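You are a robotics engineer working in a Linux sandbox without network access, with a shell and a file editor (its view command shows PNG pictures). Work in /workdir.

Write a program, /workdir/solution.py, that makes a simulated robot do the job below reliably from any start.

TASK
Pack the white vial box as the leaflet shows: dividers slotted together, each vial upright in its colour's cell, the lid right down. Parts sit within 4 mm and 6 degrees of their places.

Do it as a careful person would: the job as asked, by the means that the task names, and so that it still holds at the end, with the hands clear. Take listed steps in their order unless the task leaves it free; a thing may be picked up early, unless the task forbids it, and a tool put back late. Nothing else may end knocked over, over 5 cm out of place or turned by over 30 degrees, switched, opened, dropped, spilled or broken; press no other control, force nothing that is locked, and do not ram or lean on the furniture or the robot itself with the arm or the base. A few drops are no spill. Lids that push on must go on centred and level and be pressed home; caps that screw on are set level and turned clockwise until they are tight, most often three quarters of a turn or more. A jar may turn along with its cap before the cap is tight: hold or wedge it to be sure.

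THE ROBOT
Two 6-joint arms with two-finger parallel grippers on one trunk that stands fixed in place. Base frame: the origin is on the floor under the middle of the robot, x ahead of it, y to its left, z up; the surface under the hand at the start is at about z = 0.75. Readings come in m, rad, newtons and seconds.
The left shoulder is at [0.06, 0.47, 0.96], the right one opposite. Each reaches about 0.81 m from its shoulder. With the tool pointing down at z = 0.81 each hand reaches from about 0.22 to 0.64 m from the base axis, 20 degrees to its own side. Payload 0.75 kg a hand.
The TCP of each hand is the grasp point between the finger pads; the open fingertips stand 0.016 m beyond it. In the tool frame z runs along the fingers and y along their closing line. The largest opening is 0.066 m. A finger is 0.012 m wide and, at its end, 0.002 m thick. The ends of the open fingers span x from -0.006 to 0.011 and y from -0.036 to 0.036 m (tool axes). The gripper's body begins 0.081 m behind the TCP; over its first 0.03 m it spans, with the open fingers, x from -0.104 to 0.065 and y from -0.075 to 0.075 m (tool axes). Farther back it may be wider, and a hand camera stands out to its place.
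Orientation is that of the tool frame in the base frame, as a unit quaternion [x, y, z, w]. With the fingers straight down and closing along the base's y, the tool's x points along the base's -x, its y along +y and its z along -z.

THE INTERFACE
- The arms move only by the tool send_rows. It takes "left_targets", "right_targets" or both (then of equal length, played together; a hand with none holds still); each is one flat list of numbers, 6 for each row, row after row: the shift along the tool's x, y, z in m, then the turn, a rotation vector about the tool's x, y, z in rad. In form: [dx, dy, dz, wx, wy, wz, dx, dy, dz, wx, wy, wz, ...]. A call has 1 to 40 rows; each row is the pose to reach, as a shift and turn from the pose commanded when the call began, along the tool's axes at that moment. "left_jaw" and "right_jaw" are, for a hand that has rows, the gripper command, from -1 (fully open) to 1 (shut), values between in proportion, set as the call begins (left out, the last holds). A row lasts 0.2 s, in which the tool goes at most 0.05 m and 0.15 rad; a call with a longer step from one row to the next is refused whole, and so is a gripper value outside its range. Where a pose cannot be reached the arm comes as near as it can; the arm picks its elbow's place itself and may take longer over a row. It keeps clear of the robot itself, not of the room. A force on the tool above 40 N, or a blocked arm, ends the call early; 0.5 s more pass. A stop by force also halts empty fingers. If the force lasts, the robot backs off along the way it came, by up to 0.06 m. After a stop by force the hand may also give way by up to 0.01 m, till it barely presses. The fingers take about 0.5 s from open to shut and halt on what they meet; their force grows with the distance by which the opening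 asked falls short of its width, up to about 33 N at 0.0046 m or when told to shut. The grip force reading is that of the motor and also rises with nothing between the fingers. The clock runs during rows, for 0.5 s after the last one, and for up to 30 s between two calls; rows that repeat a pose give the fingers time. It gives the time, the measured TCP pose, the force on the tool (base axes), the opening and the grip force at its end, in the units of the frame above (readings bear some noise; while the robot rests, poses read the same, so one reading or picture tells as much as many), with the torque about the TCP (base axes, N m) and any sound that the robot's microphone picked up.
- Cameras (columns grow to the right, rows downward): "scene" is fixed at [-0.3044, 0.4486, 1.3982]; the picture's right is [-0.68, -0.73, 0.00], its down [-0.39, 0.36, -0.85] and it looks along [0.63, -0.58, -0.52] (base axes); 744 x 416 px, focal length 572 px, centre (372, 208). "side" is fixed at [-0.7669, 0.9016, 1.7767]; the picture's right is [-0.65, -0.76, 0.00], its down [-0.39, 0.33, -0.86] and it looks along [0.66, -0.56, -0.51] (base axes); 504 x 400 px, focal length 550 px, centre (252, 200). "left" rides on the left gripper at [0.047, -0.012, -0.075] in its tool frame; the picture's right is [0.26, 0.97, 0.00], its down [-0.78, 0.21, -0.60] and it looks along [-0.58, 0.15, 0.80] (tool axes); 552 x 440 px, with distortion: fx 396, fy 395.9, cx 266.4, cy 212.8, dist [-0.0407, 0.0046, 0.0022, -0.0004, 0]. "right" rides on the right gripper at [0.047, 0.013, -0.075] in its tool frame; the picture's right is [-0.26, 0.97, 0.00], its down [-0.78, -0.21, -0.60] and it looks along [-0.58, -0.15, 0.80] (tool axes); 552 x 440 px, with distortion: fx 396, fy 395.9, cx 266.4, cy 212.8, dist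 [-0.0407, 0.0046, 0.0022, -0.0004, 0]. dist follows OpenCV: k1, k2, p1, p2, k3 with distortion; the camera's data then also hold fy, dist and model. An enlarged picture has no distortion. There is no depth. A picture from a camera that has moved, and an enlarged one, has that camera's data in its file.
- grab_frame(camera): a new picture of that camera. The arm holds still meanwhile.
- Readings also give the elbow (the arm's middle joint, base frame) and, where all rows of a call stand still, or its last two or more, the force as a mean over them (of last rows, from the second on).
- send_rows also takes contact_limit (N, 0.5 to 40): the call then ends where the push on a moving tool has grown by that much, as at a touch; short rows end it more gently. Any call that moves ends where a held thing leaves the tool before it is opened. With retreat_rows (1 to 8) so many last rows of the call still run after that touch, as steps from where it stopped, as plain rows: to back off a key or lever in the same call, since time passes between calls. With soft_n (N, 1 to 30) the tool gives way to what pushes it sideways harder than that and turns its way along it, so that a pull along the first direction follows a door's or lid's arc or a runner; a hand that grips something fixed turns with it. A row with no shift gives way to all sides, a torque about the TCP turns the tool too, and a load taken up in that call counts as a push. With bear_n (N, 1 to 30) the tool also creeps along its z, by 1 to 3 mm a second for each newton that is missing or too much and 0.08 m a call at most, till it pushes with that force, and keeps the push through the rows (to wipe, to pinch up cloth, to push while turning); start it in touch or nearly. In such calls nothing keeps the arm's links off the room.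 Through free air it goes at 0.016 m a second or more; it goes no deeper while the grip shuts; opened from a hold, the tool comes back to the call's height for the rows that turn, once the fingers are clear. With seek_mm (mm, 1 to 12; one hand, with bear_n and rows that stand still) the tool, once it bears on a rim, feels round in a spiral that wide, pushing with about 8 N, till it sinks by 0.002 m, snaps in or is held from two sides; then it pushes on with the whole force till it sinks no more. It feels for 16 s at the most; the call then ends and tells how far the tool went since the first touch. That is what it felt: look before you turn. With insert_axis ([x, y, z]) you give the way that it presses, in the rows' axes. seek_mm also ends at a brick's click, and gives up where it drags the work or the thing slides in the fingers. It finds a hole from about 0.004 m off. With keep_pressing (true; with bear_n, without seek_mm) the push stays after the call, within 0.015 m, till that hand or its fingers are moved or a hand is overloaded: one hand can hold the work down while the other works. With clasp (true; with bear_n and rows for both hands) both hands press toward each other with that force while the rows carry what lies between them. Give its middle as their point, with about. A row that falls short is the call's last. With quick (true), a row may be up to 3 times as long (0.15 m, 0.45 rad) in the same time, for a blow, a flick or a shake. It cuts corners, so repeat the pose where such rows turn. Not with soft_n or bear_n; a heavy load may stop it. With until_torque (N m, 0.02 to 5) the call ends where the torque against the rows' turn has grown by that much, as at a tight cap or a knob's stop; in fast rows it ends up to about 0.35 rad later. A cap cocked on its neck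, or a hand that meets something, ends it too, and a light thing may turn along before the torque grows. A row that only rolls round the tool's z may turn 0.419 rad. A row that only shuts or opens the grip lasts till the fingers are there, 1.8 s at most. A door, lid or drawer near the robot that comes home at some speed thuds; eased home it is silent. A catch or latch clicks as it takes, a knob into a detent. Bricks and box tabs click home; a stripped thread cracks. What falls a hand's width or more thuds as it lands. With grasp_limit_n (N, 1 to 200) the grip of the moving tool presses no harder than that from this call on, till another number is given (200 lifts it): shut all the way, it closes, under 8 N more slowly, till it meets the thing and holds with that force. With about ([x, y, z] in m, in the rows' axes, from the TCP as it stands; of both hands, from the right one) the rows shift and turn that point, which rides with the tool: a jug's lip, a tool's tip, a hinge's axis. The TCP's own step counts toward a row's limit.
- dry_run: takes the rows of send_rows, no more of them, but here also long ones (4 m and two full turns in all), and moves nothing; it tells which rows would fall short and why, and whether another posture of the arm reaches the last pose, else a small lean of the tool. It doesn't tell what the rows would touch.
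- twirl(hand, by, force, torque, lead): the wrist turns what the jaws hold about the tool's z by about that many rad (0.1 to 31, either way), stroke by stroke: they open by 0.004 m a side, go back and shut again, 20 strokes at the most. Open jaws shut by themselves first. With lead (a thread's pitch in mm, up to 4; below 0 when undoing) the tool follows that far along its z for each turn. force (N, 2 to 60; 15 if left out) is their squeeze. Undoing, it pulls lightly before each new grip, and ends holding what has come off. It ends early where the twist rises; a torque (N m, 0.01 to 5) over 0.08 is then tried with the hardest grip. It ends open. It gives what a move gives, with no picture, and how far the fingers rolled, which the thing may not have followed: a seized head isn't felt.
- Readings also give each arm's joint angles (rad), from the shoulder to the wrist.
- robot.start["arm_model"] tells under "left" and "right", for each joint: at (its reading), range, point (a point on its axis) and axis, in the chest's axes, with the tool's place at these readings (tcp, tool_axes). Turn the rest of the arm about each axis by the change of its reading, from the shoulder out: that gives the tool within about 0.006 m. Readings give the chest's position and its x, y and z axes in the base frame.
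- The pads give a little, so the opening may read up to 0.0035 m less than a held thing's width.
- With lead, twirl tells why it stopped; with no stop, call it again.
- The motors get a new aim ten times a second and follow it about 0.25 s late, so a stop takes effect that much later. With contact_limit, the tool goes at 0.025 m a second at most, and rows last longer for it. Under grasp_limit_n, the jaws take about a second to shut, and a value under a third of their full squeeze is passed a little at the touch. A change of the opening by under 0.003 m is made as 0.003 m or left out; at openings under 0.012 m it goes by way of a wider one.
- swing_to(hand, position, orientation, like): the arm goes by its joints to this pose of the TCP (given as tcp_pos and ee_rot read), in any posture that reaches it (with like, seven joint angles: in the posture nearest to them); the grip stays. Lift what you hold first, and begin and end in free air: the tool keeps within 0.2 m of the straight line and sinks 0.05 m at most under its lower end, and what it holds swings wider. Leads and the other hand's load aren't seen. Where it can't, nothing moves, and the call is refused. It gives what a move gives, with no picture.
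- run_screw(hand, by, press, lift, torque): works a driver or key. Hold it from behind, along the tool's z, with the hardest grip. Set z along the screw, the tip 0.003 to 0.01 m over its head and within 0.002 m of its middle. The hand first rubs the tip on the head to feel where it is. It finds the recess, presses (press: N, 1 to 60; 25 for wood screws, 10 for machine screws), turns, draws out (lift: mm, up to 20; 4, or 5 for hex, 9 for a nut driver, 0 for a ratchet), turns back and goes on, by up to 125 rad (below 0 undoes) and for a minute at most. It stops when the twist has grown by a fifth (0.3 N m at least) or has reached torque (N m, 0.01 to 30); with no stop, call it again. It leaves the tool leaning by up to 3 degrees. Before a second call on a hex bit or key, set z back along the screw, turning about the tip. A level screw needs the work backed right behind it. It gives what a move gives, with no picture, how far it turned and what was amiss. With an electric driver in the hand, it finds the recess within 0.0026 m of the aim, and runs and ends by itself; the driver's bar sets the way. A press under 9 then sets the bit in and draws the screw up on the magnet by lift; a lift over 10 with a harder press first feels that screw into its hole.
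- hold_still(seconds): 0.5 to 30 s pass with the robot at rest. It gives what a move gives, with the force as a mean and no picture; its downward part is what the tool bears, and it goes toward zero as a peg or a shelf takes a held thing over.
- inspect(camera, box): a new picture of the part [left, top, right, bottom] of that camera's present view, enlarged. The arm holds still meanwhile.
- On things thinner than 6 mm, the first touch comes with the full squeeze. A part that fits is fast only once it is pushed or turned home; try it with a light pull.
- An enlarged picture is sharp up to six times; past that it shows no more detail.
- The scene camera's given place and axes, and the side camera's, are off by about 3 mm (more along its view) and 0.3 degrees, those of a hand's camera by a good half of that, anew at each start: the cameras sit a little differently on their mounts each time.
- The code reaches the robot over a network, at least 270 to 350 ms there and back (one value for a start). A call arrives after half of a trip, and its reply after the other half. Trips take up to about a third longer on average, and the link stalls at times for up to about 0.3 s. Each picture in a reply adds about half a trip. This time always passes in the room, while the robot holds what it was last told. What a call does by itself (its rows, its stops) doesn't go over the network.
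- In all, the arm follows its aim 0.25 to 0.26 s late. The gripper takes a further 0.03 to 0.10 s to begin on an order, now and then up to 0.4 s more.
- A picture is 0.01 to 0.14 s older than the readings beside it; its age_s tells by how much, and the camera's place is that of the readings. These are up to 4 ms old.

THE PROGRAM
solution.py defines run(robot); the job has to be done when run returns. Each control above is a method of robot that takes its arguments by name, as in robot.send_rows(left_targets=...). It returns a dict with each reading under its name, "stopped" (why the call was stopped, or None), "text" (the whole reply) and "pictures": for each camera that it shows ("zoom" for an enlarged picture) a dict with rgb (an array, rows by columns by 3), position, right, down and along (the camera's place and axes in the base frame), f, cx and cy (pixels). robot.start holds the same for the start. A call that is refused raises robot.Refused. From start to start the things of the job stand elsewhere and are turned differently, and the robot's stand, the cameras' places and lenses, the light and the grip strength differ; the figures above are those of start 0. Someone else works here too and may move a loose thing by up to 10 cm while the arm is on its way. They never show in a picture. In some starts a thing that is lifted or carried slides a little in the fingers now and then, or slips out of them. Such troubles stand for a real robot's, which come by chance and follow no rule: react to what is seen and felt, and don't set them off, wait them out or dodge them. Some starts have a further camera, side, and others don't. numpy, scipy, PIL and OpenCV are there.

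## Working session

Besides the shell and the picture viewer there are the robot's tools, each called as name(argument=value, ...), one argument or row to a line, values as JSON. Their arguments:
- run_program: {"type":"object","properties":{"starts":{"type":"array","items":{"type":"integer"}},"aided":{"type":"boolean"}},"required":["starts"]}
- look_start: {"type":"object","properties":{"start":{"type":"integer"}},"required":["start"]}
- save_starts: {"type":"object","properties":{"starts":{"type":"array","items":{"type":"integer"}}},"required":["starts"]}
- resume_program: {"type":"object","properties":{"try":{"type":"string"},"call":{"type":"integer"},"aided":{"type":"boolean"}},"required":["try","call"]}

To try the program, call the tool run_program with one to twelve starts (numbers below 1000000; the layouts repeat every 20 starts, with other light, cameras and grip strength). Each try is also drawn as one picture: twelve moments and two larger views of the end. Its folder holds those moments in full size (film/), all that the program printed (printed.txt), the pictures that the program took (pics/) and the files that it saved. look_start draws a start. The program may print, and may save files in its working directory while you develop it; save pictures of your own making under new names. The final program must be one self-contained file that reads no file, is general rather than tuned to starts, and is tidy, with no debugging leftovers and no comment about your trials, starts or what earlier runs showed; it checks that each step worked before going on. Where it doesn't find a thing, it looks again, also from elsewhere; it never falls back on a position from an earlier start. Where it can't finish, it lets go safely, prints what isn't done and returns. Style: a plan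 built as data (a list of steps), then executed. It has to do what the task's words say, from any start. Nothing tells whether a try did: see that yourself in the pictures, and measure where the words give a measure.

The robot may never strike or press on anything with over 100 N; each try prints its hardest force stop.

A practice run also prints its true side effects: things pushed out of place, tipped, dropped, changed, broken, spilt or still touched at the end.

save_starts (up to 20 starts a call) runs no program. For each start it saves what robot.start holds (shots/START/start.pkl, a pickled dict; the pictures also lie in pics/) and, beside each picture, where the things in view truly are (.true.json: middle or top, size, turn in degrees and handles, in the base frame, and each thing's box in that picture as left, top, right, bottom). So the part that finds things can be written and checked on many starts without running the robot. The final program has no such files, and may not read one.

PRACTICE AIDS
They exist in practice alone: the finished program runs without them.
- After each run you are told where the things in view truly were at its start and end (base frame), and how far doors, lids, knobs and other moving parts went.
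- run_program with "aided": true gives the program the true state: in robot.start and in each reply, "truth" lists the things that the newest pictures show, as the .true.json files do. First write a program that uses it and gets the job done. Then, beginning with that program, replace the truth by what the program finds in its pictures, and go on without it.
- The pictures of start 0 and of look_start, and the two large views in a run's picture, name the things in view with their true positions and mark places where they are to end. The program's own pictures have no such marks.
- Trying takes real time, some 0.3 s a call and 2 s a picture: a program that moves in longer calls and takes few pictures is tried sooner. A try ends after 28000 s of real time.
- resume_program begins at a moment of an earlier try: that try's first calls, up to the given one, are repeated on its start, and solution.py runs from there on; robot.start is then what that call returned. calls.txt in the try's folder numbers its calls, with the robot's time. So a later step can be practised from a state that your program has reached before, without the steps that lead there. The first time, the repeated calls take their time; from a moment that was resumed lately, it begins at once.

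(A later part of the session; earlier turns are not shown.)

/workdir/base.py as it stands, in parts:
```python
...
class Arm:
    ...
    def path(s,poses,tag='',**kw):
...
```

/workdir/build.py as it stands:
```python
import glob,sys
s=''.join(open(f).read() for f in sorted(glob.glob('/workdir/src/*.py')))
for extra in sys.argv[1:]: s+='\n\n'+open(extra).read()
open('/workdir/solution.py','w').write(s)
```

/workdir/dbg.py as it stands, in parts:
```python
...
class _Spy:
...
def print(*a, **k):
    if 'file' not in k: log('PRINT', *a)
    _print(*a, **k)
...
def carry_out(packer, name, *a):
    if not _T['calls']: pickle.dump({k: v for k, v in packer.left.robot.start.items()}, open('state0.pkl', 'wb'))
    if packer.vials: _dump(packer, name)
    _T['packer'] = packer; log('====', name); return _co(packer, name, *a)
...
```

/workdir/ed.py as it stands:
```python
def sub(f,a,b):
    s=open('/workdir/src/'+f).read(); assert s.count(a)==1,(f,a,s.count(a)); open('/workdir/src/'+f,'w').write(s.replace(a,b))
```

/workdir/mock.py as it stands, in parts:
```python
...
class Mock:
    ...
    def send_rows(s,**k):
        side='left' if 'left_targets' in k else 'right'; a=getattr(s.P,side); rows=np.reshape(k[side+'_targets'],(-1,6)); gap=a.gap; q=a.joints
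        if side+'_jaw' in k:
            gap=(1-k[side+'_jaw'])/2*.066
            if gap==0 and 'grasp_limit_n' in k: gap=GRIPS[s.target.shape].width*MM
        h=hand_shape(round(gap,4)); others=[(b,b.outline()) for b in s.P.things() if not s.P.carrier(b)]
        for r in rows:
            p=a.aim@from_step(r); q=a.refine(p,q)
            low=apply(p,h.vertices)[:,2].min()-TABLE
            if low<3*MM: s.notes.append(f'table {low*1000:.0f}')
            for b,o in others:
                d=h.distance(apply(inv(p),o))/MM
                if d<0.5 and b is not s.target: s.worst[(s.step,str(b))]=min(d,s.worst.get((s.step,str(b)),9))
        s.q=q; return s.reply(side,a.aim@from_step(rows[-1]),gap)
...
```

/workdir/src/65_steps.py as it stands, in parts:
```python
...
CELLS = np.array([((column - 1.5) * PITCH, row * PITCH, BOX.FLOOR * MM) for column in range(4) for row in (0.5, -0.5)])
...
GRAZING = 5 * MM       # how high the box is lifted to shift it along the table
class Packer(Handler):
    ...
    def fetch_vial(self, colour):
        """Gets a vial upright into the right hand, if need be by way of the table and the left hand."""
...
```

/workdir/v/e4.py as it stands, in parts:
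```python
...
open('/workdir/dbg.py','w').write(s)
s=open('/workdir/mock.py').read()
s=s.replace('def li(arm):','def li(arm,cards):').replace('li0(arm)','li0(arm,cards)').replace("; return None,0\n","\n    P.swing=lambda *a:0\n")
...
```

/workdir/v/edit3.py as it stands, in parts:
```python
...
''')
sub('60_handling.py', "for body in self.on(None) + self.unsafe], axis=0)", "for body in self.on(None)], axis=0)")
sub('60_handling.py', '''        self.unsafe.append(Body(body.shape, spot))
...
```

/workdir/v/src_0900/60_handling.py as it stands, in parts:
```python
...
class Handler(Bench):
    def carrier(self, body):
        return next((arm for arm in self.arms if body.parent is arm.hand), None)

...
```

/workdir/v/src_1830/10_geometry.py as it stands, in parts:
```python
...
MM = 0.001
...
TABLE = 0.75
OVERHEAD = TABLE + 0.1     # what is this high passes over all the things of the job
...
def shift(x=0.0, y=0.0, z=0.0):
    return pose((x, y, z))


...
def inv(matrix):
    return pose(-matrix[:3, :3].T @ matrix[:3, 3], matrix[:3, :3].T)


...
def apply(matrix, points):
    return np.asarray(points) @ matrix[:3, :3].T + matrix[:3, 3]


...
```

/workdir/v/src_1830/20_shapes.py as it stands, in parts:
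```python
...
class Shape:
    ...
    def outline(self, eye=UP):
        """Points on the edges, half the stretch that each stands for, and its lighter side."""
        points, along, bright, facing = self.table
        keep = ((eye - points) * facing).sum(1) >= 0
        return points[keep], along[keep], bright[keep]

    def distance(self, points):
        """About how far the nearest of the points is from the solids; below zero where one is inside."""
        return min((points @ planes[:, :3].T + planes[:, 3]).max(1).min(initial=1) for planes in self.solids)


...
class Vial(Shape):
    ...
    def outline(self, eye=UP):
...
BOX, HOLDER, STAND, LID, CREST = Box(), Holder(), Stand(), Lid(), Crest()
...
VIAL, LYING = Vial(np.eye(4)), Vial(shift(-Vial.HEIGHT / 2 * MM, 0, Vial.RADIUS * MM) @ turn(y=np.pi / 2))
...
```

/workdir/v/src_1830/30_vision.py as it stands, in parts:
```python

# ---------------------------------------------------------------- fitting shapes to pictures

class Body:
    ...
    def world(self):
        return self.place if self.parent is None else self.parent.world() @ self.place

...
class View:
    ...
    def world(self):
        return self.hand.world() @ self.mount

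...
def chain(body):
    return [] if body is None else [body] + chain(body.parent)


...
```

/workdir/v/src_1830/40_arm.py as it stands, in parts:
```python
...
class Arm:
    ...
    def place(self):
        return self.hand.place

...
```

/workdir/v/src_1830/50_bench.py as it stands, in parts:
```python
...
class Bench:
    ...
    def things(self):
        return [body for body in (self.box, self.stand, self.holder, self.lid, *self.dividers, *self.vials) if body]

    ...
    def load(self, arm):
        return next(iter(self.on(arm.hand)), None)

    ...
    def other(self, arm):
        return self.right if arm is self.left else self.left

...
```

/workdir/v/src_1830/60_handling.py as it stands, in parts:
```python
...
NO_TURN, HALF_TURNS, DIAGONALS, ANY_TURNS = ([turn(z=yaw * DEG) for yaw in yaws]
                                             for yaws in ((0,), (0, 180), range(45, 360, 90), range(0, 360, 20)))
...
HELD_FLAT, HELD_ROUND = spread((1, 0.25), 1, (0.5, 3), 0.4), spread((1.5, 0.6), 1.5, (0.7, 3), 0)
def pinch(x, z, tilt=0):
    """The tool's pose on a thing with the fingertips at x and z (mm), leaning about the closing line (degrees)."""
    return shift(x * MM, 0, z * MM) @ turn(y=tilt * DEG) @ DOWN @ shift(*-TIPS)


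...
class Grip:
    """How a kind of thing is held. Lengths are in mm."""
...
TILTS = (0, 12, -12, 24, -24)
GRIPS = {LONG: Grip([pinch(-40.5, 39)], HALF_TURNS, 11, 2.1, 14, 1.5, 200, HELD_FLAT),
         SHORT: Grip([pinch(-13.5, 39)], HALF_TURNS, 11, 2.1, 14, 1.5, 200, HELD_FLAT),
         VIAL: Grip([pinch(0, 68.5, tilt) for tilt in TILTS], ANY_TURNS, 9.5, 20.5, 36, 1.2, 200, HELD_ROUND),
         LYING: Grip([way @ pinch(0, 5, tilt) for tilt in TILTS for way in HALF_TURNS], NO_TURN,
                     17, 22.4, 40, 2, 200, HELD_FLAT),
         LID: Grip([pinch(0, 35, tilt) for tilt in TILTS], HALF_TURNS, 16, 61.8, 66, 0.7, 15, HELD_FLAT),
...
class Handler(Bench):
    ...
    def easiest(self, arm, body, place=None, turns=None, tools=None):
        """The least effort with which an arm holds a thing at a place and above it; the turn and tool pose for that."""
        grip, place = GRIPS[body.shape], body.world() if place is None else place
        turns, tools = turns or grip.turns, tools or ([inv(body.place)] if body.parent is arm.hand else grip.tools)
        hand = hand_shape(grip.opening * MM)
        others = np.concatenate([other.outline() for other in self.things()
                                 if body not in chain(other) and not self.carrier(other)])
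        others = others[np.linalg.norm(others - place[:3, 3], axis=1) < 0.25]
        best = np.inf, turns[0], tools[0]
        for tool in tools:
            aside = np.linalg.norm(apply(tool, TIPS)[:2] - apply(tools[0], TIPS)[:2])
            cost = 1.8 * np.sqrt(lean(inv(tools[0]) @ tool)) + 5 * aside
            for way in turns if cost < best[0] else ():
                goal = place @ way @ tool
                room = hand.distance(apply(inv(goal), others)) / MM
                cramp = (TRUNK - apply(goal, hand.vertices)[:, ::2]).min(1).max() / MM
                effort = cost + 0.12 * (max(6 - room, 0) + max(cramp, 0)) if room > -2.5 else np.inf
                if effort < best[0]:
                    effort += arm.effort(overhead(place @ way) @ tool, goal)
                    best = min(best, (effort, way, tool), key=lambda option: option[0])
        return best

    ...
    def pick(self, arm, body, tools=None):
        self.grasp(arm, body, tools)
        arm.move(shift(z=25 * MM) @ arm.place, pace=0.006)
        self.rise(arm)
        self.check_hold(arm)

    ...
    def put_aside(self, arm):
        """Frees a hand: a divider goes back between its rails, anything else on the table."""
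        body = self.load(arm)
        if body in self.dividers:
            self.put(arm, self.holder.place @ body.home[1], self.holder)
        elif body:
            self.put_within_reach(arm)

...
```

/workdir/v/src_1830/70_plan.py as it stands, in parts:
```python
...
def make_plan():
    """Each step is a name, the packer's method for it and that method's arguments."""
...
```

```bash
cd /workdir && sleep 500; cat v/mg1.txt v/mg2.txt
```

```text
0 [0.39 0.09]  33s box [-6. -5.] 0.481  , , , , . . . r24>, . . . .  ,   
1 [0.39 0.24]  33s box [-120.  -71.] 0.517 r12 , , , , . . . . . . . .  ,   
2 [0.34 0.14]  32s box [-8. -3.] 0.488  , , , , . . . . . . . .  ,   
3 [0.34 0.09]  33s box [-10.   1.] 0.476  , , , , . .>(see 19) . r24>, r12>, . . .  ,   
4 [0.44 0.14]  32s box [-48. -34.] 0.512 , , , , , . .>(see 18) . l24>, , . . .  ,   
5 [0.39 0.24]  30s box [-86. -56.] 0.516 r24>, , , , , . . . . , . . .  ,   
6 [0.39 0.14]  34s box [-5. -6.] 0.518  , , , , r12>, . . . . . . .  ,>(see 13)   
7 [0.39 0.24]  31s box [-131.  -30.] 0.516 , , , , , . . . . . . . .  ,>(see 17)   
8 [0.34 0.29]  33s box [-107.  -75.] 0.528 r24 , , , , . . . . . . . .  ,   
9 [0.44 0.14]  36s box [-56. -15.] 0.510 , , , , , . . . l24>, . . . .  r24>,   
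10 [0.44 0.09]  39s box [-18. -13.] 0.513 , , , , , . . . l24>, . r24>, . l24>,  ,   
11 [0.34 0.14]  39s box [-10.   1.] 0.496  , , , , . . . . . r24>, . .  ,   
12 [0.34 0.24]  32s box [-101.  -21.] 0.515 , , , , , . . . . . . . .  ,   
13 [0.44 0.24]  36s box [-180.  -22.] 0.518 r12 , , , , . .>(see 18) . . . r24>, . .  r24>,   
14 [0.39 0.14]  35s box [-38. -24.] 0.510 , , , , , . . . . . . . .  r24>,  {('lid', 'the red vial'): -1.7, ('lid', 'the yellow vial'): 0.1} 
15 [0.39 0.24]  34s box [-119.  -33.] 0.509 , , , , , . . . . . . . .  ,   
16 [0.39 0.14]  32s box [-28. -14.] 0.512 , , , , , . . . l12>, , . . .  ,   
17 [0.39 0.09]  32s box [-10.  -0.] 0.502  , , , , . . . . , . . .  ,   
18 [0.34 0.19]  33s box [-6. -6.] 0.522  , , , , . . . . . . . .  ,   
19 [0.34 0.24]  33s box [-91. -21.] 0.514 , , , , , . . . . . . . .  ,>(see 17)   
20 [0.34 0.14]  33s box [-9. -2.] 0.510  , , , , . . . . . . , .  ,   
21 [0.39 0.19]  35s box [-48. -24.] 0.515 , , , , , . . . . . . . .  ,   
22 [0.34 0.09]  35s box [-9. -1.] 0.472  , , , , . . . r24>, , . . .  ,   
23 [0.39 0.19]  32s box [-48. -24.] 0.518 , , , , , . . . . , . . .  ,   
24 [0.34 0.14]  36s box [-8. -3.] 0.503  , , , , . . . . . r12>, . .  ,   
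25 [ 0.34 -0.01]  30s box [-10.   2.] 0.403  , , , , , r24>, , . , . , r12>,  ,   
26 [0.34 0.09]  31s box [-7. -5.] 0.471  , , , , . . , . , . . .  ,   
27 [0.39 0.14]  32s box [-6. -6.] 0.524  , , , , . . . l12>, , . . .  ,   
28 [0.44 0.24]  35s box [-161.  -28.] 0.520 r12 , , , , . . . . . . . .  r24>,   
29 [0.34 0.14]  33s box [-10.   1.] 0.501  , , , , . . . . , . . .  ,   
30 [0.34 0.14]  35s box [-7. -5.] 0.502  , , , , . . . . . . . .  ,   
1000 [0.39 0.19] LY green [-151.   23.] 137 34s box [-59. -33.] 0.513 , , , , , . .>(see 19) . . . l24>l45>, . .  ,  {('green vial 2', 'the blue vial'): -2.4} {'table 2'}
1001 [ 0.39 -0.01] LY yellow [-130.   60.] 136 55s box [-9.  1.] 0.455  , , , , , r24>, . r12>r45>, , . r12>, r12>,  ,  {('yellow vial 2', 'the blue vial'): -2.7} {'table 3'}
1002 [0.34 0.14] LY yellow [  36. -159.] 120 38s box [-10.  -1.] 0.506  , , , , . . . ,>r45>, , . . .  ,   
1003 [0.34 0.09] LY yellow [ -65. -117.] -25 49s box [-7. -5.] 0.465  , , , , . . . ,>r45>, . . . .  ,  {('yellow vial 2', 'the vial stand'): -2.4} 
1004 [0.34 0.09] LY yellow [-107. -191.] 121 47s box [-8. -3.] 0.450  , , , , . . . ,>r45>, , . . .  ,   
1005 [0.34 0.24] LY green [-68. 171.] -173 39s box [-77. -55.] 0.508 , , , , , . . . . . l0>l45>, . .  ,   
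1006 [0.34 0.19] LY green [-95.  75.] 93 38s box [-27. -15.] 0.512 , , , , , . . . . . l0>l45>, . .  ,   
1007 [0.34 0.24] LY green [ -73. -112.] 152 50s box [-79. -33.] 0.512 , , , , , . . . . . l24>l45>, . .  ,  {('green vial 2', 'the vial stand'): -3.3} {'table 2'}
1008 [0.34 0.24] LY green [-28. 159.] 82 46s box [-76. -66.] 0.515 r12 , , , , . . . . . l0>l45>, . .  ,>(see 17)   
1009 [0.34 0.14] LY green [ -36. -159.] 26 49s box [-20. -20.] 0.497 , , , , , . . . . . ,>r45>, . .  ,  {('green vial 2', 'the red vial'): -1.0} 
1010 [0.34 0.14] LY yellow [ -55. -232.] -125 42s box [ 14. -25.] 0.513 , , , , , . . . ,>r45>, . . . .  ,   
1011 [0.34 0.19] LY green [ -81. -222.] 83 50s box [-18. -34.] 0.516 , , , , , . . . . . ,>r45>, . .  ,  {('green vial 2', 'the box'): -0.2} 
1012 [0.34 0.19] LY green [-78.  74.] -103 55s box [-49. -32.] 0.515 , , , , , . .>(see 19) . . . l24>l45>, . .  ,  {('green vial 2', 'the vial stand'): -3.5} {'table 2'}
1013 [0.39 0.04] LY green [-112.  -40.] -142 39s box [-7. -4.] 0.462  , , , , r12>, . . r12>, , ,>r45>, . r24>,  ,  {('green vial 2', 'the yellow vial'): -3.8, ('green vial 2', 'the red vial'): -0.3} 
1014 [0.34 0.19] LY green [-90. 132.] -104 40s box [-39. -43.] 0.515 , , , , , . .>(see 18) . . . l0>l45>, . .  ,   
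1015 [0.34 0.19] LY green [-44. 134.] -36 56s box [-31.  -8.] 0.515 , , , , , . . . . . l0>l45>, . .  ,   
1016 [0.34 0.14] LY green [-93. 150.] 135 40s box [-9. -2.] 0.512  , , , , . .>(see 18) . . . l0>l45>, . .  ,   
1017 [0.44 0.24] LY green [-65. 118.] 14 36s box [-141.  -68.] 0.518 r24 , , , , . . . . . l24>l45>, . .  r24>,  {('green vial 2', 'the vial stand'): -1.3} {'table 2'}
1018 [0.39 0.14] LY green [-115.   -7.] -120 48s box [-28. -33.] 0.515 , , , , , . . . . . l0>l45>, . .  r24>,   
1019 [0.34 0.14] LY green [-89. 164.] 139 44s box [-10.   0.] 0.519  , , , , . . . . . l0>l45>, . .  ,   
1020 [0.39 0.14] LY green [ -53. -220.] -19 59s box [-20. -29.] 0.520 , , , , , . . . . ,>r45>, . . .  ,  {('green vial 1', 'the box'): -0.0} 
1021 [0.34 0.04] LY yellow [ 34. 124.] -176 19s box [-9.  0.] 0.429  , , , , , . . FAIL [yellow vial 2: the yellow vial is out of the left hand's reach]>eye [  0.  -0. 220.] lean 20 [24, 22, 36] box [159  64]>eye [  0.  -0. 220.] lean 20 [24, 21, 36] box [142  68]  
1022 [0.34 0.24] LY green [-49. 171.] -89 40s box [-69. -63.] 0.512 , , , , , . .>(see 18) . . . l0>l45>, . .  ,   
1023 [0.34 0.24] LY green [  3. 151.] 74 44s box [-57. -65.] 0.515 , , , , , . . . . . l0>l45>, . .  ,   
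```

```bash
cd /workdir && sleep 200; tail -n +32 v/mg1.txt; tail -n +25 v/mg2.txt; pkill -f mockg.py; python3 - <<'E'
from ed import sub
sub('60_handling.py','17, 22.4, 40, 2, 200, HELD_FLAT),','17, 22.4, 33, 1.5, 200, HELD_FLAT),')
E
python3 build.py; grep -c "move l .* lean 4[3-7]" runs/03[5-9]_*/log.txt | grep -v ":0"; echo; grep -c "move r .* lean 4[3-7]" runs/03[5-9]_*/log.txt | grep -v ":0"; cat x7.py; export OMP_NUM_THREADS=1 OPENBLAS_NUM_THREADS=1; (python3 mockg.py 1000 1001 1003 1007 > v/mg3.txt 2>&1 &) ; python3 mockg.py 1012 1013 1017 1021 > v/mg4.txt 2>&1; sleep 20; cat v/mg3.txt v/mg4.txt
```

```text
31 [0.44 0.04]  35s box [-7. -4.] 0.506  , , , , r24>, l24>, . r24>, , ,>(see 11) , l24>,  ,   
32 [0.34 0.19]  33s box [-18. -24.] 0.513 , , , , , . . . . . . . .  ,>(see 15)   
33 [0.34 0.19]  35s box [-18. -23.] 0.514 , , , , , . . . . . . . .  ,   
34 [0.34 0.24]  36s box [-90. -52.] 0.514 , , , , , . .>(see 18) . . . . . .  ,   
35 [0.34 0.14]  29s box [-11.   1.] 0.529  , , , , . .>(see 19) . . . . . .  ,   
36 [0.34 0.14]  35s box [-8. -4.] 0.498  , , , , . . . . . . . .  ,   
37 [0.39 0.19]  38s box [-60. -51.] 0.513 , , , , , . . . . . . . .  r24>,   
1024 [0.34 0.09] LY yellow [  18. -145.] 157 36s box [ 22. -24.] 0.490 , , , , , . . ,>r45>, . , . . .  ,   
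1025 [0.39 0.19] LY yellow [ -65. -231.] 139 51s box [-20. -31.] 0.541 , , , , , . . ,>r45>, . . r24>, . .  r24>,  {('yellow vial 1', 'the box'): -0.9} 
1026 [0.34 0.19] LY green [-84. -82.] -95 29s box [-19. -13.] 0.514 , , , , , . . . . . FAIL [green vial 2: the green vial is out of the left hand's reach]>eye [  0. -60. 220.] lean 20 [24, 11, 23] box [201  53]  
1027 [0.34 0.19] LY red [  16. -153.] 57 48s box [-27. -25.] 0.513 , , , , , . l0>l45>, . . r12>, . . .  ,  {('red vial 2', 'the yellow vial'): -2.3, ('red vial 2', 'the green vial'): -1.4} 
1028 [0.39 0.14] LY yellow [-90.  48.] -87 40s box [-6. -5.] 0.519  , , , , . . . l12>l45>, , . . .  ,  {('yellow vial 2', 'the vial stand'): 0.0} {'table 3'}
runs/038_start37/log.txt:9
runs/038_start51/log.txt:9

runs/035_start39/log.txt:9
runs/038_start27/log.txt:9
runs/038_start43/log.txt:9
runs/039_start79/log.txt:9
# ---- development only: injected troubles (wrong beliefs, deliberate drops), to practise the recoveries
_E = {'pending': None, 'rng': None}
def _elsewhere(P, bodies):
    rng = _E['rng']; c = bodies[0].world()[:3, 3]
    for _ in range(300):
        a = rng.uniform(0, 2 * np.pi); d = np.array([np.cos(a), np.sin(a), 0]) * rng.uniform(.04, .095)
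        if .25 < (c + d)[0] < .47 and min(np.linalg.norm((c + d - arm.shoulder)[:2]) for arm in (P.arms if bodies[0].shape not in (BOX, LID, HOLDER) else [P.right])) < .5: break
    M = shift(*c + d) @ turn(z=rng.uniform(-.7, .7)) @ shift(*-c)
    for b in bodies: b.place = M @ b.place
    log('INJECT belief', str(bodies[0]), d / MM)
_cross = Bench.cross
def cross(self, arm, goal, gap=None):
    global EASY_REACH
    e = _E['pending']; body = self.load(arm)
    if e and e[0] == 'drop' and body and (e[1] == arm.side or arm is self.right):
        _E['pending'] = None; self.rise(arm)
        if e[2]: arm.move(shift(*(goal - arm.place)[:3, 3] * e[2]) @ arm.place) if arm.solve(shift(*(goal - arm.place)[:3, 3] * e[2]) @ arm.place) is not None else None
        log('INJECT drop', str(body), arm.side, e[2], body.world()[:3, 3] / MM)
        arm.grip(min(arm.gap + 6 * MM, arm.OPEN)); arm.grip(0); arm.synced = False
        raise Trouble('(injected) it has left the hand')
    _cross(self, arm, goal, gap)
Bench.cross = cross
_bring = Handler.bring
def bring(self, arm, *a):
    global EASY_REACH
    e = _E['pending']
    if e and e[0] == 'box':
        _E['pending'] = None
        if e[1]: EASY_REACH = max(np.linalg.norm((apply(self.box.world(), CELLS) - self.right.shoulder)[:, :2], axis=1).max() - .012, .47)
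        _elsewhere(self, [self.box])
    return _bring(self, arm, *a)
Handler.bring = bring
_co2 = carry_out
def carry_out(P, name, action, args):
    if _E['rng'] is None: _E['rng'] = np.random.default_rng(int(abs(P.left.read[:3, 3].sum() + P.right.read[:3, 3].prod()) * 1e6) + SEED)
    rng = _E['rng']; u = rng.random(); _E['pending'] = None; _T['packer'] = P
    if action is Packer.set_divider:
        if u < .2: _E['pending'] = ('box', True)
        elif u < .27: _elsewhere(P, [P.holder])
    elif action is Packer.pack_vial:
        if u < DROPS: _E['pending'] = ('drop', rng.choice(['left', 'right']), rng.choice([0, .3, .6, .9]))
        elif u < DROPS + .08: _E['pending'] = ('box', rng.random() < .7)
        elif u < DROPS + .14:
            for v in [v for v in P.on(None) if v.colour == args[0]]: _elsewhere(P, [v])
        elif u < DROPS + .18: _elsewhere(P, [P.stand] + [v for v in P.on(None) if v.shape is VIAL and clearance(v.middle(), P.stand) == 0])
    elif action is Packer.square_dividers and u < .7:
        k = rng.integers(4); x = (-1, 1, -1, 1)[k]; vial = P.occupant(VIAL, shift(x * PITCH / 2, (1, 1, -1, -1)[k] * PITCH / 2)); way = rng.choice([-1, 1])
        log('INJECT swing'); P.grasp(P.right, vial); P.right.move(shift(*P.box.place[:3, 0] * way * 4.5 * MM) @ P.right.place, pace=0.002); P.release(P.right, P.box)
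    elif action is Packer.close_box:
        if u < .3: _E['pending'] = ('drop', 'right', rng.choice([0, .3, .6]))
        elif u < .6: _elsewhere(P, [P.lid])
        elif u < .8: _E['pending'] = ('box', False)
    return _co2(P, name, action, args)
SEED, DROPS = 0, .17
1000 [0.39 0.19] LY green [-151.   23.] 137 38s box [-59. -33.] 0.513 , , , , , . .>(see 19) . . . l24>l45>, . .  ,  {('green vial 2', 'the blue vial'): -2.4} {'table 2'}
1001 [ 0.39 -0.01] LY yellow [-130.   60.] 136 67s box [-9.  1.] 0.455  , , , , , r24>, . r12>r45>, , . r12>, r12>,  ,  {('yellow vial 2', 'the blue vial'): -2.7} {'table 3'}
1003 [0.34 0.09] LY yellow [ -65. -117.] -25 23s box [-7. -5.] 0.465  , , , , . . . FAIL [yellow vial 2: the yellow vial is out of the left hand's reach]>eye [  0.  -0. 220.] lean 20 [24, 36, 22] box [158  67]>eye [  0.  -0. 220.] lean 20 [24, 36, 22] box [137  56]  
1007 [0.34 0.24] LY green [ -73. -112.] 152 39s box [-79. -33.] 0.512 , , , , , . . . . . l12>l45>, . .  ,  {('green vial 2', 'the vial stand'): -1.9} {'table 3'}
1012 [0.34 0.19] LY green [-78.  74.] -103 62s box [-49. -32.] 0.515 , , , , , . .>(see 19) . . . l12>l45>, . .  ,  {('green vial 2', 'the vial stand'): -3.6} {'table 3'}
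1013 [0.39 0.04] LY green [-112.  -40.] -142 45s box [-7. -4.] 0.462  , , , , r12>, . . r12>, , ,>r45>, . r24>,  ,  {('green vial 2', 'the yellow vial'): -3.8, ('green vial 2', 'the red vial'): -0.3} 
1017 [0.44 0.24] LY green [-65. 118.] 14 30s box [-141.  -68.] 0.518 r24 , , , , . . . . . FAIL [green vial 2: the green vial is out of the left hand's reach]>eye [  0. -60. 220.] lean 20 [24, 23, 11] box [217  38]>eye [  0. -60. 220.] lean 20 [24, 23, 11] box [239  63]  
1021 [0.34 0.04] LY yellow [ 34. 124.] -176 21s box [-9.  0.] 0.429  , , , , , . . FAIL [yellow vial 2: the yellow vial is out of the left hand's reach]>eye [  0.  -0. 220.] lean 20 [24, 22, 36] box [159  64]>eye [  0.  -0. 220.] lean 20 [24, 21, 36] box [142  68]  
```

```bash
cd /workdir && cat > v/edit5.py <<'E'
import sys; sys.path.insert(0,'/workdir')
from ed import sub
sub('60_handling.py','''         LYING: Grip([way @ pinch(0, 5, tilt) for tilt in TILTS for way in HALF_TURNS], NO_TURN,
                     17, 22.4, 33, 1.5, 200, HELD_FLAT),''','''         LYING: Grip([shift(x * MM) @ way @ pinch(0, 5, tilt) for tilt in TILTS for x in (0, 14, -14, -30, 35)
                      for way in HALF_TURNS], NO_TURN, 17, 21.8, 32, 1.5, 200, HELD_FLAT),''')
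sub('60_handling.py','''        others = np.concatenate([other.outline() for other in self.things()
                                 if body not in chain(other) and not self.carrier(other)])
        others = others[np.linalg.norm(others - place[:3, 3], axis=1) < 0.25]
''','''        others = [other for other in self.things() if body not in chain(other) and not self.carrier(other)]
        blocks = [(other.shape, inv(other.world())) for other in others if other.shape in (STAND, LID)]
        edges = np.concatenate([other.outline() for other in others])
        edges = edges[np.linalg.norm(edges - place[:3, 3], axis=1) < 0.25]
''')
sub('60_handling.py','''                room = hand.distance(apply(inv(goal), others)) / MM
''','''                room = min([hand.distance(apply(inv(goal), edges))]
                           + [shape.distance(apply(back @ goal, hand.vertices)) for shape, back in blocks]) / MM
''')
E
python3 v/edit5.py; python3 - <<'E'
s=open('/workdir/mock.py').read()
s=s.replace("d=h.distance(apply(inv(p),o))/MM","d=min(h.distance(apply(inv(p),o)),b.shape.distance(apply(inv(b.world())@p,h.vertices)) if b.shape in (STAND,LID) else 1)/MM")
open('/workdir/mock.py','w').write(s)
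E
python3 build.py; awk 'length>120' src/*.py;  export OMP_NUM_THREADS=1 OPENBLAS_NUM_THREADS=1; (python3 mockg.py 1000 1001 1003 1007 1026 1027 > v/mg3.txt 2>&1 &) ; python3 mockg.py 1012 1013 1017 1021 1028 1009 > v/mg4.txt 2>&1; sleep 30; cat v/mg3.txt v/mg4.txt
```

```text
1000 [0.39 0.19] LY green [-151.   23.] 137 38s box [-59. -33.] 0.513 , , , , , . .>(see 19) . . . l12>l45>, . .  ,   {'table 3'}
1001 [ 0.39 -0.01] LY yellow [-130.   60.] 136 52s box [-9.  1.] 0.455  , , , , , r24>, . ,>r45>, , . r12>, r12>,  ,  {('yellow vial 2', 'the box'): -2.3, ('yellow vial 2', 'the green vial'): -1.9} 
1003 [0.34 0.09] LY yellow [ -65. -117.] -25 34s box [-7. -5.] 0.465  , , , , . . ,>r45>, . . . . .  ,   
1007 [0.34 0.24] LY green [ -73. -112.] 152 31s box [-79. -33.] 0.512 , , , , , . . . . . l0>l45>, . .  ,  {('green vial 2', 'the vial stand'): 0.4} 
1026 [0.34 0.19] LY green [-84. -82.] -95 35s box [-19. -13.] 0.514 , , , , , . . . . . l0>l45>, . .  ,   
1027 [0.34 0.19] LY red [  16. -153.] 57 50s box [-27. -25.] 0.513 , , , , , . l0>l45>, . . r12>, . . .  ,  {('red vial 2', 'the yellow vial'): -2.3, ('red vial 2', 'the green vial'): -1.7} 
1012 [0.34 0.19] LY green [-78.  74.] -103 59s box [-49. -32.] 0.515 , , , , , . .>(see 19) . . . l12>l45>, . .  ,  {('green vial 2', 'the vial stand'): -3.9} {'table 3'}
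1013 [0.39 0.04] LY green [-112.  -40.] -142 32s box [-7. -4.] 0.462  , , , , r12>, . . r12>, , ,>r45>, . r24>,  ,  {('green vial 2', 'the yellow vial'): -3.8, ('green vial 2', 'the red vial'): -0.3} 
1017 [0.44 0.24] LY green [-65. 118.] 14 57s box [-141.  -68.] 0.518 r24 , , , , . . . . . l0>l45>, . .  r24>,   
1021 [0.34 0.04] LY yellow [ 34. 124.] -176 35s box [-9.  0.] 0.429  , , , , , . . l0>l45>, , . . r24>,  ,>(see 19)  {('yellow vial 2', 'the green vial'): -1.7, ('yellow vial 2', 'the vial stand'): -0.5, ('yellow vial 2', 'the blue vial'): 0.0} 
1028 [0.39 0.14] LY yellow [-90.  48.] -87 63s box [-6. -5.] 0.519  , , , , . . . l0>l45>, , . . .  ,   
1009 [0.34 0.14] LY green [ -36. -159.] 26 37s box [-20. -20.] 0.497 , , , , , . . . . ,>r45>, . . .  ,   
```

```bash
cd /workdir && python3 - <<'E'
s=open('/workdir/mock.py').read()
s=s.replace("s.worst[(s.step,str(b))]=min(d,s.worst.get((s.step,str(b)),9))","s.worst[(s.step,str(b))]=min(d,s.worst.get((s.step,str(b)),9)); V and print('      HIT',b,round(d,1),(p[:3,3]*1000).round(),round(gap*1000),[f.name for f in __import__('traceback').extract_stack()][-6:-2])")
open('/workdir/mock.py','w').write(s)
E
export OMP_NUM_THREADS=1 OPENBLAS_NUM_THREADS=1; (python3 mockg.py -v 1013 1027 > v/mg3.txt 2>&1 &) ; python3 mockg.py -v 1001 1012 > v/mg4.txt 2>&1; sleep 5; grep -h -B2 "HIT" v/mg3.txt v/mg4.txt | cut -c1-170 | head -90
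```

```text
green vial 2
   grasp right the green vial [278.  -0. 750.] lean 0 q [1.11 0.92 1.07 0.   1.15 0.44]
      HIT the yellow vial -1.5 [ 313. -103.  817.] 32 ['grasp', 'settle', 'move', 'send']
      HIT the yellow vial -3.8 [ 308. -104.  811.] 32 ['grasp', 'settle', 'move', 'send']
      HIT the yellow vial 0.5 [ 303. -105.  805.] 32 ['grasp', 'settle', 'move', 'send']
   grasp right the green vial [292. -96. 750.] lean 45 q [ 0.74  0.54  2.18  1.8   0.59 -2.55]
      HIT the red vial 0.3 [286. -54. 844.] 22 ['put', 'settle', 'move', 'send']
      HIT the red vial -0.3 [282. -55. 838.] 22 ['put', 'settle', 'move', 'send']
--
   grasp left the red vial [356.  37. 750.] lean 0 q [0.97 0.83 1.25 0.   1.06 1.96]
   grasp left the red vial [412. 324. 750.] lean 45 q [ 0.06  0.47  2.4   1.92  0.65 -2.77]
      HIT the yellow vial -1.0 [269. -18. 838.] 22 ['put', 'settle', 'move', 'send']
      HIT the yellow vial -2.3 [266. -17. 832.] 22 ['put', 'settle', 'move', 'send']
      HIT the yellow vial -1.9 [264. -16. 829.] 22 ['settle', '<lambda>', 'glide', 'send']
      HIT the yellow vial -0.6 [263. -16. 827.] 22 ['settle', '<lambda>', 'glide', 'send']
      HIT the green vial -0.3 [258. -14. 818.] 22 ['settle', '<lambda>', 'glide', 'send']
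      HIT the green vial -1.0 [258. -14. 814.] 22 ['descend', '<lambda>', 'glide', 'send']
      HIT the green vial -1.7 [258. -14. 810.] 22 ['descend', '<lambda>', 'glide', 'send']
      HIT the green vial -1.7 [258. -14. 807.] 22 ['descend', '<lambda>', 'glide', 'send']
      HIT the green vial -1.7 [258. -14. 804.] 22 ['descend', '<lambda>', 'glide', 'send']
      HIT the green vial -1.7 [258. -14. 800.] 22 ['descend', '<lambda>', 'glide', 'send']
--
yellow vial 2
   grasp right the yellow vial [260.  50. 750.] lean 0 q [1.15 0.91 1.1  0.   1.13 1.92]
      HIT the box 0.5 [ 421. -343.  770.] 22 ['descend', '<lambda>', 'glide', 'send']
      HIT the box -2.3 [ 421. -343.  770.] 33 ['put', 'release', 'grip', 'send']
      HIT the box -2.3 [ 421. -343.  770.] 33 ['put', 'release', 'grip', 'send']
      HIT the box -0.7 [ 421. -343.  775.] 33 ['put', 'release', 'move', 'send']
      HIT the box 0.2 [ 377. -333.  771.] 32 ['descend', '<lambda>', 'glide', 'send']
      HIT the box 0.5 [ 377. -333.  771.] 22 ['grasp', 'grasp', 'grip', 'send']
      HIT the box 0.5 [ 377. -333.  771.] 22 ['grasp', 'grasp', 'grip', 'send']
   grasp right the yellow vial [ 388. -336.  750.] lean 45 q [ 0.75  0.44  2.49 -1.96  0.68  2.86]
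      HIT the green vial -0.4 [289. -42. 821.] 22 ['settle', '<lambda>', 'glide', 'send']
      HIT the green vial -1.8 [287. -42. 818.] 22 ['settle', '<lambda>', 'glide', 'send']
      HIT the green vial -1.9 [287. -42. 815.] 22 ['descend', '<lambda>', 'glide', 'send']
      HIT the green vial -1.9 [287. -42. 812.] 22 ['descend', '<lambda>', 'glide', 'send']
      HIT the green vial -1.9 [287. -42. 810.] 22 ['descend', '<lambda>', 'glide', 'send']
      HIT the green vial -1.9 [287. -42. 807.] 22 ['descend', '<lambda>', 'glide', 'send']
      HIT the green vial -1.9 [287. -42. 804.] 22 ['descend', '<lambda>', 'glide', 'send']
      HIT the green vial -1.9 [287. -42. 802.] 22 ['descend', '<lambda>', 'glide', 'send']
      HIT the green vial -1.9 [287. -42. 800.] 22 ['descend', '<lambda>', 'glide', 'send']
      HIT the green vial -1.9 [287. -42. 800.] 32 ['put', 'release', 'grip', 'send']
      HIT the green vial -1.9 [287. -42. 800.] 32 ['put', 'release', 'grip', 'send']
      HIT the green vial -1.9 [287. -42. 805.] 32 ['put', 'release', 'move', 'send']
      HIT the green vial -1.9 [287. -42. 810.] 32 ['put', 'release', 'move', 'send']
      HIT the green vial -1.9 [287. -42. 816.] 32 ['put', 'release', 'move', 'send']
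      HIT the green vial -1.0 [287. -42. 821.] 32 ['put', 'release', 'move', 'send']
      HIT the green vial -1.0 [287. -42. 836.] 32 ['release', 'rise', 'move', 'send']
--
   grasp right the green vial [244. -12. 750.] lean 0 q [1.18 0.63 1.41 0.   1.11 1.88]
green vial 2
      HIT the vial stand -1.3 [262. 264. 787.] 32 ['descend', '<lambda>', 'glide', 'send']
      HIT the vial stand -1.8 [262. 264. 783.] 32 ['descend', '<lambda>', 'glide', 'send']
      HIT the vial stand -2.1 [262. 264. 779.] 32 ['descend', '<lambda>', 'glide', 'send']
      HIT the vial stand -2.3 [262. 264. 777.] 32 ['descend', '<lambda>', 'glide', 'send']
      HIT the vial stand -2.0 [262. 264. 774.] 32 ['descend', '<lambda>', 'glide', 'send']
      HIT the vial stand -1.8 [262. 264. 771.] 32 ['descend', '<lambda>', 'glide', 'send']
      HIT the vial stand -3.9 [262. 264. 771.] 22 ['grasp', 'grasp', 'grip', 'send']
      HIT the vial stand -3.9 [262. 264. 771.] 22 ['grasp', 'grasp', 'grip', 'send']
   grasp left the green vial [262. 264. 750.] lean 12 q [ 0.66  0.26  2.42  0.48  0.42 -1.58]
      HIT the vial stand -2.1 [262. 264. 776.] 22 ['take_vial', 'pick', 'move', 'send']
      HIT the vial stand -0.1 [262. 264. 781.] 22 ['take_vial', 'pick', 'move', 'send']
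```

```bash
cd /workdir && python3 - <<'E'
from ed import sub
sub('60_handling.py','''                effort = cost + 0.12 * (max(6 - room, 0) + max(cramp, 0)) if room > -2.5 else np.inf
                if effort < best[0]:
''','''                effort = cost + 0.12 * (max(6 - room, 0) + max(cramp, 0)) + 0.5 * max(1.5 - room, 0)
                if room > -2.5 and effort < best[0]:
''')
E
python3 build.py; export OMP_NUM_THREADS=1 OPENBLAS_NUM_THREADS=1; ( (python3 mock.py $(seq 0 11) > v/mg3.txt 2>&1; python3 mockg.py 1001 > v/mg5.txt 2>&1) &) ; python3 mock.py $(seq 12 19) > v/mg4.txt 2>&1; python3 mockg.py 1013 1027 1000 >> v/mg4.txt; sleep 40; cat v/mg3.txt v/mg4.txt v/mg5.txt | sed 's/eye.*box \[[^]]*\]//; s/l0>r0/./g; s/r0/,/g'
```

```text
0 30s 450 box [-6. -6.]  , , , , . . . . , . . .  ,  {} 
1 30s 451 box [-7. -5.]  , , , , . . . . , . . .  ,  {} 
2 29s 429 box [-7. -5.]  , , , , . . , . , . . .  ,  {} 
3 28s 460 box [-50. -32.] , , , , , . . , . r12>, . . .  ,  {} 
4 32s 481 box [-41. -19.] , , , , , . . r12>, . . . . .  ,  {} 
5 33s 445 box [-8. -3.]  , , , , r12>, . , . , . . r24>,  r24>,  {} 
6 33s 501 box [-17. -15.] , , , , , . . . . . r12>, . .  r24>,  {} 
7 32s 481 box [-18. -34.] , , , , , . . . . r12>, . . .  ,  {} 
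8 32s 426 box [-8. -3.]  , , , , r12>, .>(see 19) , . , . . r24>,  ,  {} 
9 33s 463 box [-31.  -8.] , , , , , . . . . , . . .  ,  {} 
10 30s 483 box [-91. -49.] , , , , , . . . . . . . .  ,  {} 
11 38s 505 box [-180.  -41.] r24 , , , , . . . . . . . .  r24>,  {} 
12 31s 463 box [-59. -42.] , , , , , . . . . , . . .  ,  {} 
13 27s 462 box [-38. -24.] , , , , , . . . . , . . .  ,  {} 
14 30s 450 box [-9. -3.]  , , , , . . . . , . . .  ,  {} 
15 34s 467 box [-5. -6.]  , , , , . . . r12>, r12>, . . .  ,  {} 
16 29s 461 box [-67. -35.] , , , , , . . . . , . . .  ,  {} 
17 28s 484 box [-58. -53.] , , , , , . . . . . . . .  ,  {} 
18 31s 449 box [-9. -2.]  , , , , . . r12>, . , . . .  ,  {} 
19 46s 491 box [-8. -4.]  , , , , . . . . ,>r45>, . . .  ,>(see 15)  {} 
1013 [0.39 0.04] LY green [-112.  -40.] -142 39s box [-7. -4.] 0.462  , , , , r12>, . . r12>, , ,>r45>, . r24>,  ,  {('green vial 2', 'the yellow vial'): -3.8, ('green vial 2', 'the red vial'): -0.3} 
1027 [0.34 0.19] LY red [  16. -153.] 57 54s box [-27. -25.] 0.513 , , , , , . l0>l45>, . . r12>, . . .  ,  {('red vial 2', 'the yellow vial'): -2.3, ('red vial 2', 'the green vial'): -1.7} 
1000 [0.39 0.19] LY green [-151.   23.] 137 35s box [-59. -33.] 0.513 , , , , , . .>(see 19) . . . l12>l45>, . .  ,   {'table 3'}
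```

```bash
cd /workdir && cat > x8.py <<'E'
# ---- development only: forces the rare branches, short runs
def run(robot):
    global GRAZING
    P, plan = Packer(_Spy(robot)), make_plan()
    rng = np.random.default_rng(int(np.asarray(robot.start['pictures']['left']['rgb']).sum()))
    for step in plan[:5]:
        if not carry_out(P, *step): return
    lying = [v for v in P.vials if v.shape is LYING]
    if lying:
        x, tilt = [(-30, 0), (35, 0), (14, 12), (-30, -12), (35, 24), (-14, -24)][int(rng.integers(6))]
        print('FORCE', x, tilt)
        all_tools = GRIPS[LYING].tools
        tools = [shift(x * MM) @ way @ pinch(0, 5, tilt) for way in HALF_TURNS]
        if P.easiest(P.right, lying[0], tools=tools)[0] == np.inf:
            tools = [shift(-30 * MM) @ way @ pinch(0, 5, tilt) for way in HALF_TURNS] + [shift(35 * MM) @ way @ pinch(0, 5, tilt) for way in HALF_TURNS]; print('other end')
        GRIPS[LYING].tools = tools
        def first(P):
            if not P.load(P.right): P.pick(P.right, next(v for v in P.vials if v.shape is LYING))
            GRIPS[LYING].tools = all_tools
            P.fetch_vial('green'); P.put_aside(P.right)
        carry_out(P, 'lying', first, ())
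    else:
        stretch = np.linalg.norm((apply(P.box.world(), CELLS) - P.right.shoulder)[:, :2], axis=1).max()
        wfb, easiest = Packer.way_for_box, Packer.easiest
        if stretch > .585 and P.easiest(P.left, P.box)[0] < np.inf:
            print('FORCE left'); once = [1]
            def e(self, arm, body, *a, **k):
                if body is self.box and arm is self.right and once: once.pop(); return np.inf, None, None
                return easiest(self, arm, body, *a, **k)
            Packer.easiest = e
        if stretch < .585 or rng.random() < .5:
            print('FORCE lift')
            Packer.way_for_box = lambda self: (wfb(self)[0], OVERHEAD - TABLE)
        for step in plan[5:7]:
            if not carry_out(P, *step): return
    carry_out(P, *plan[-1]); print('END')
E
python3 build.py dbg.py x8.py
```

```text
(no output)
```

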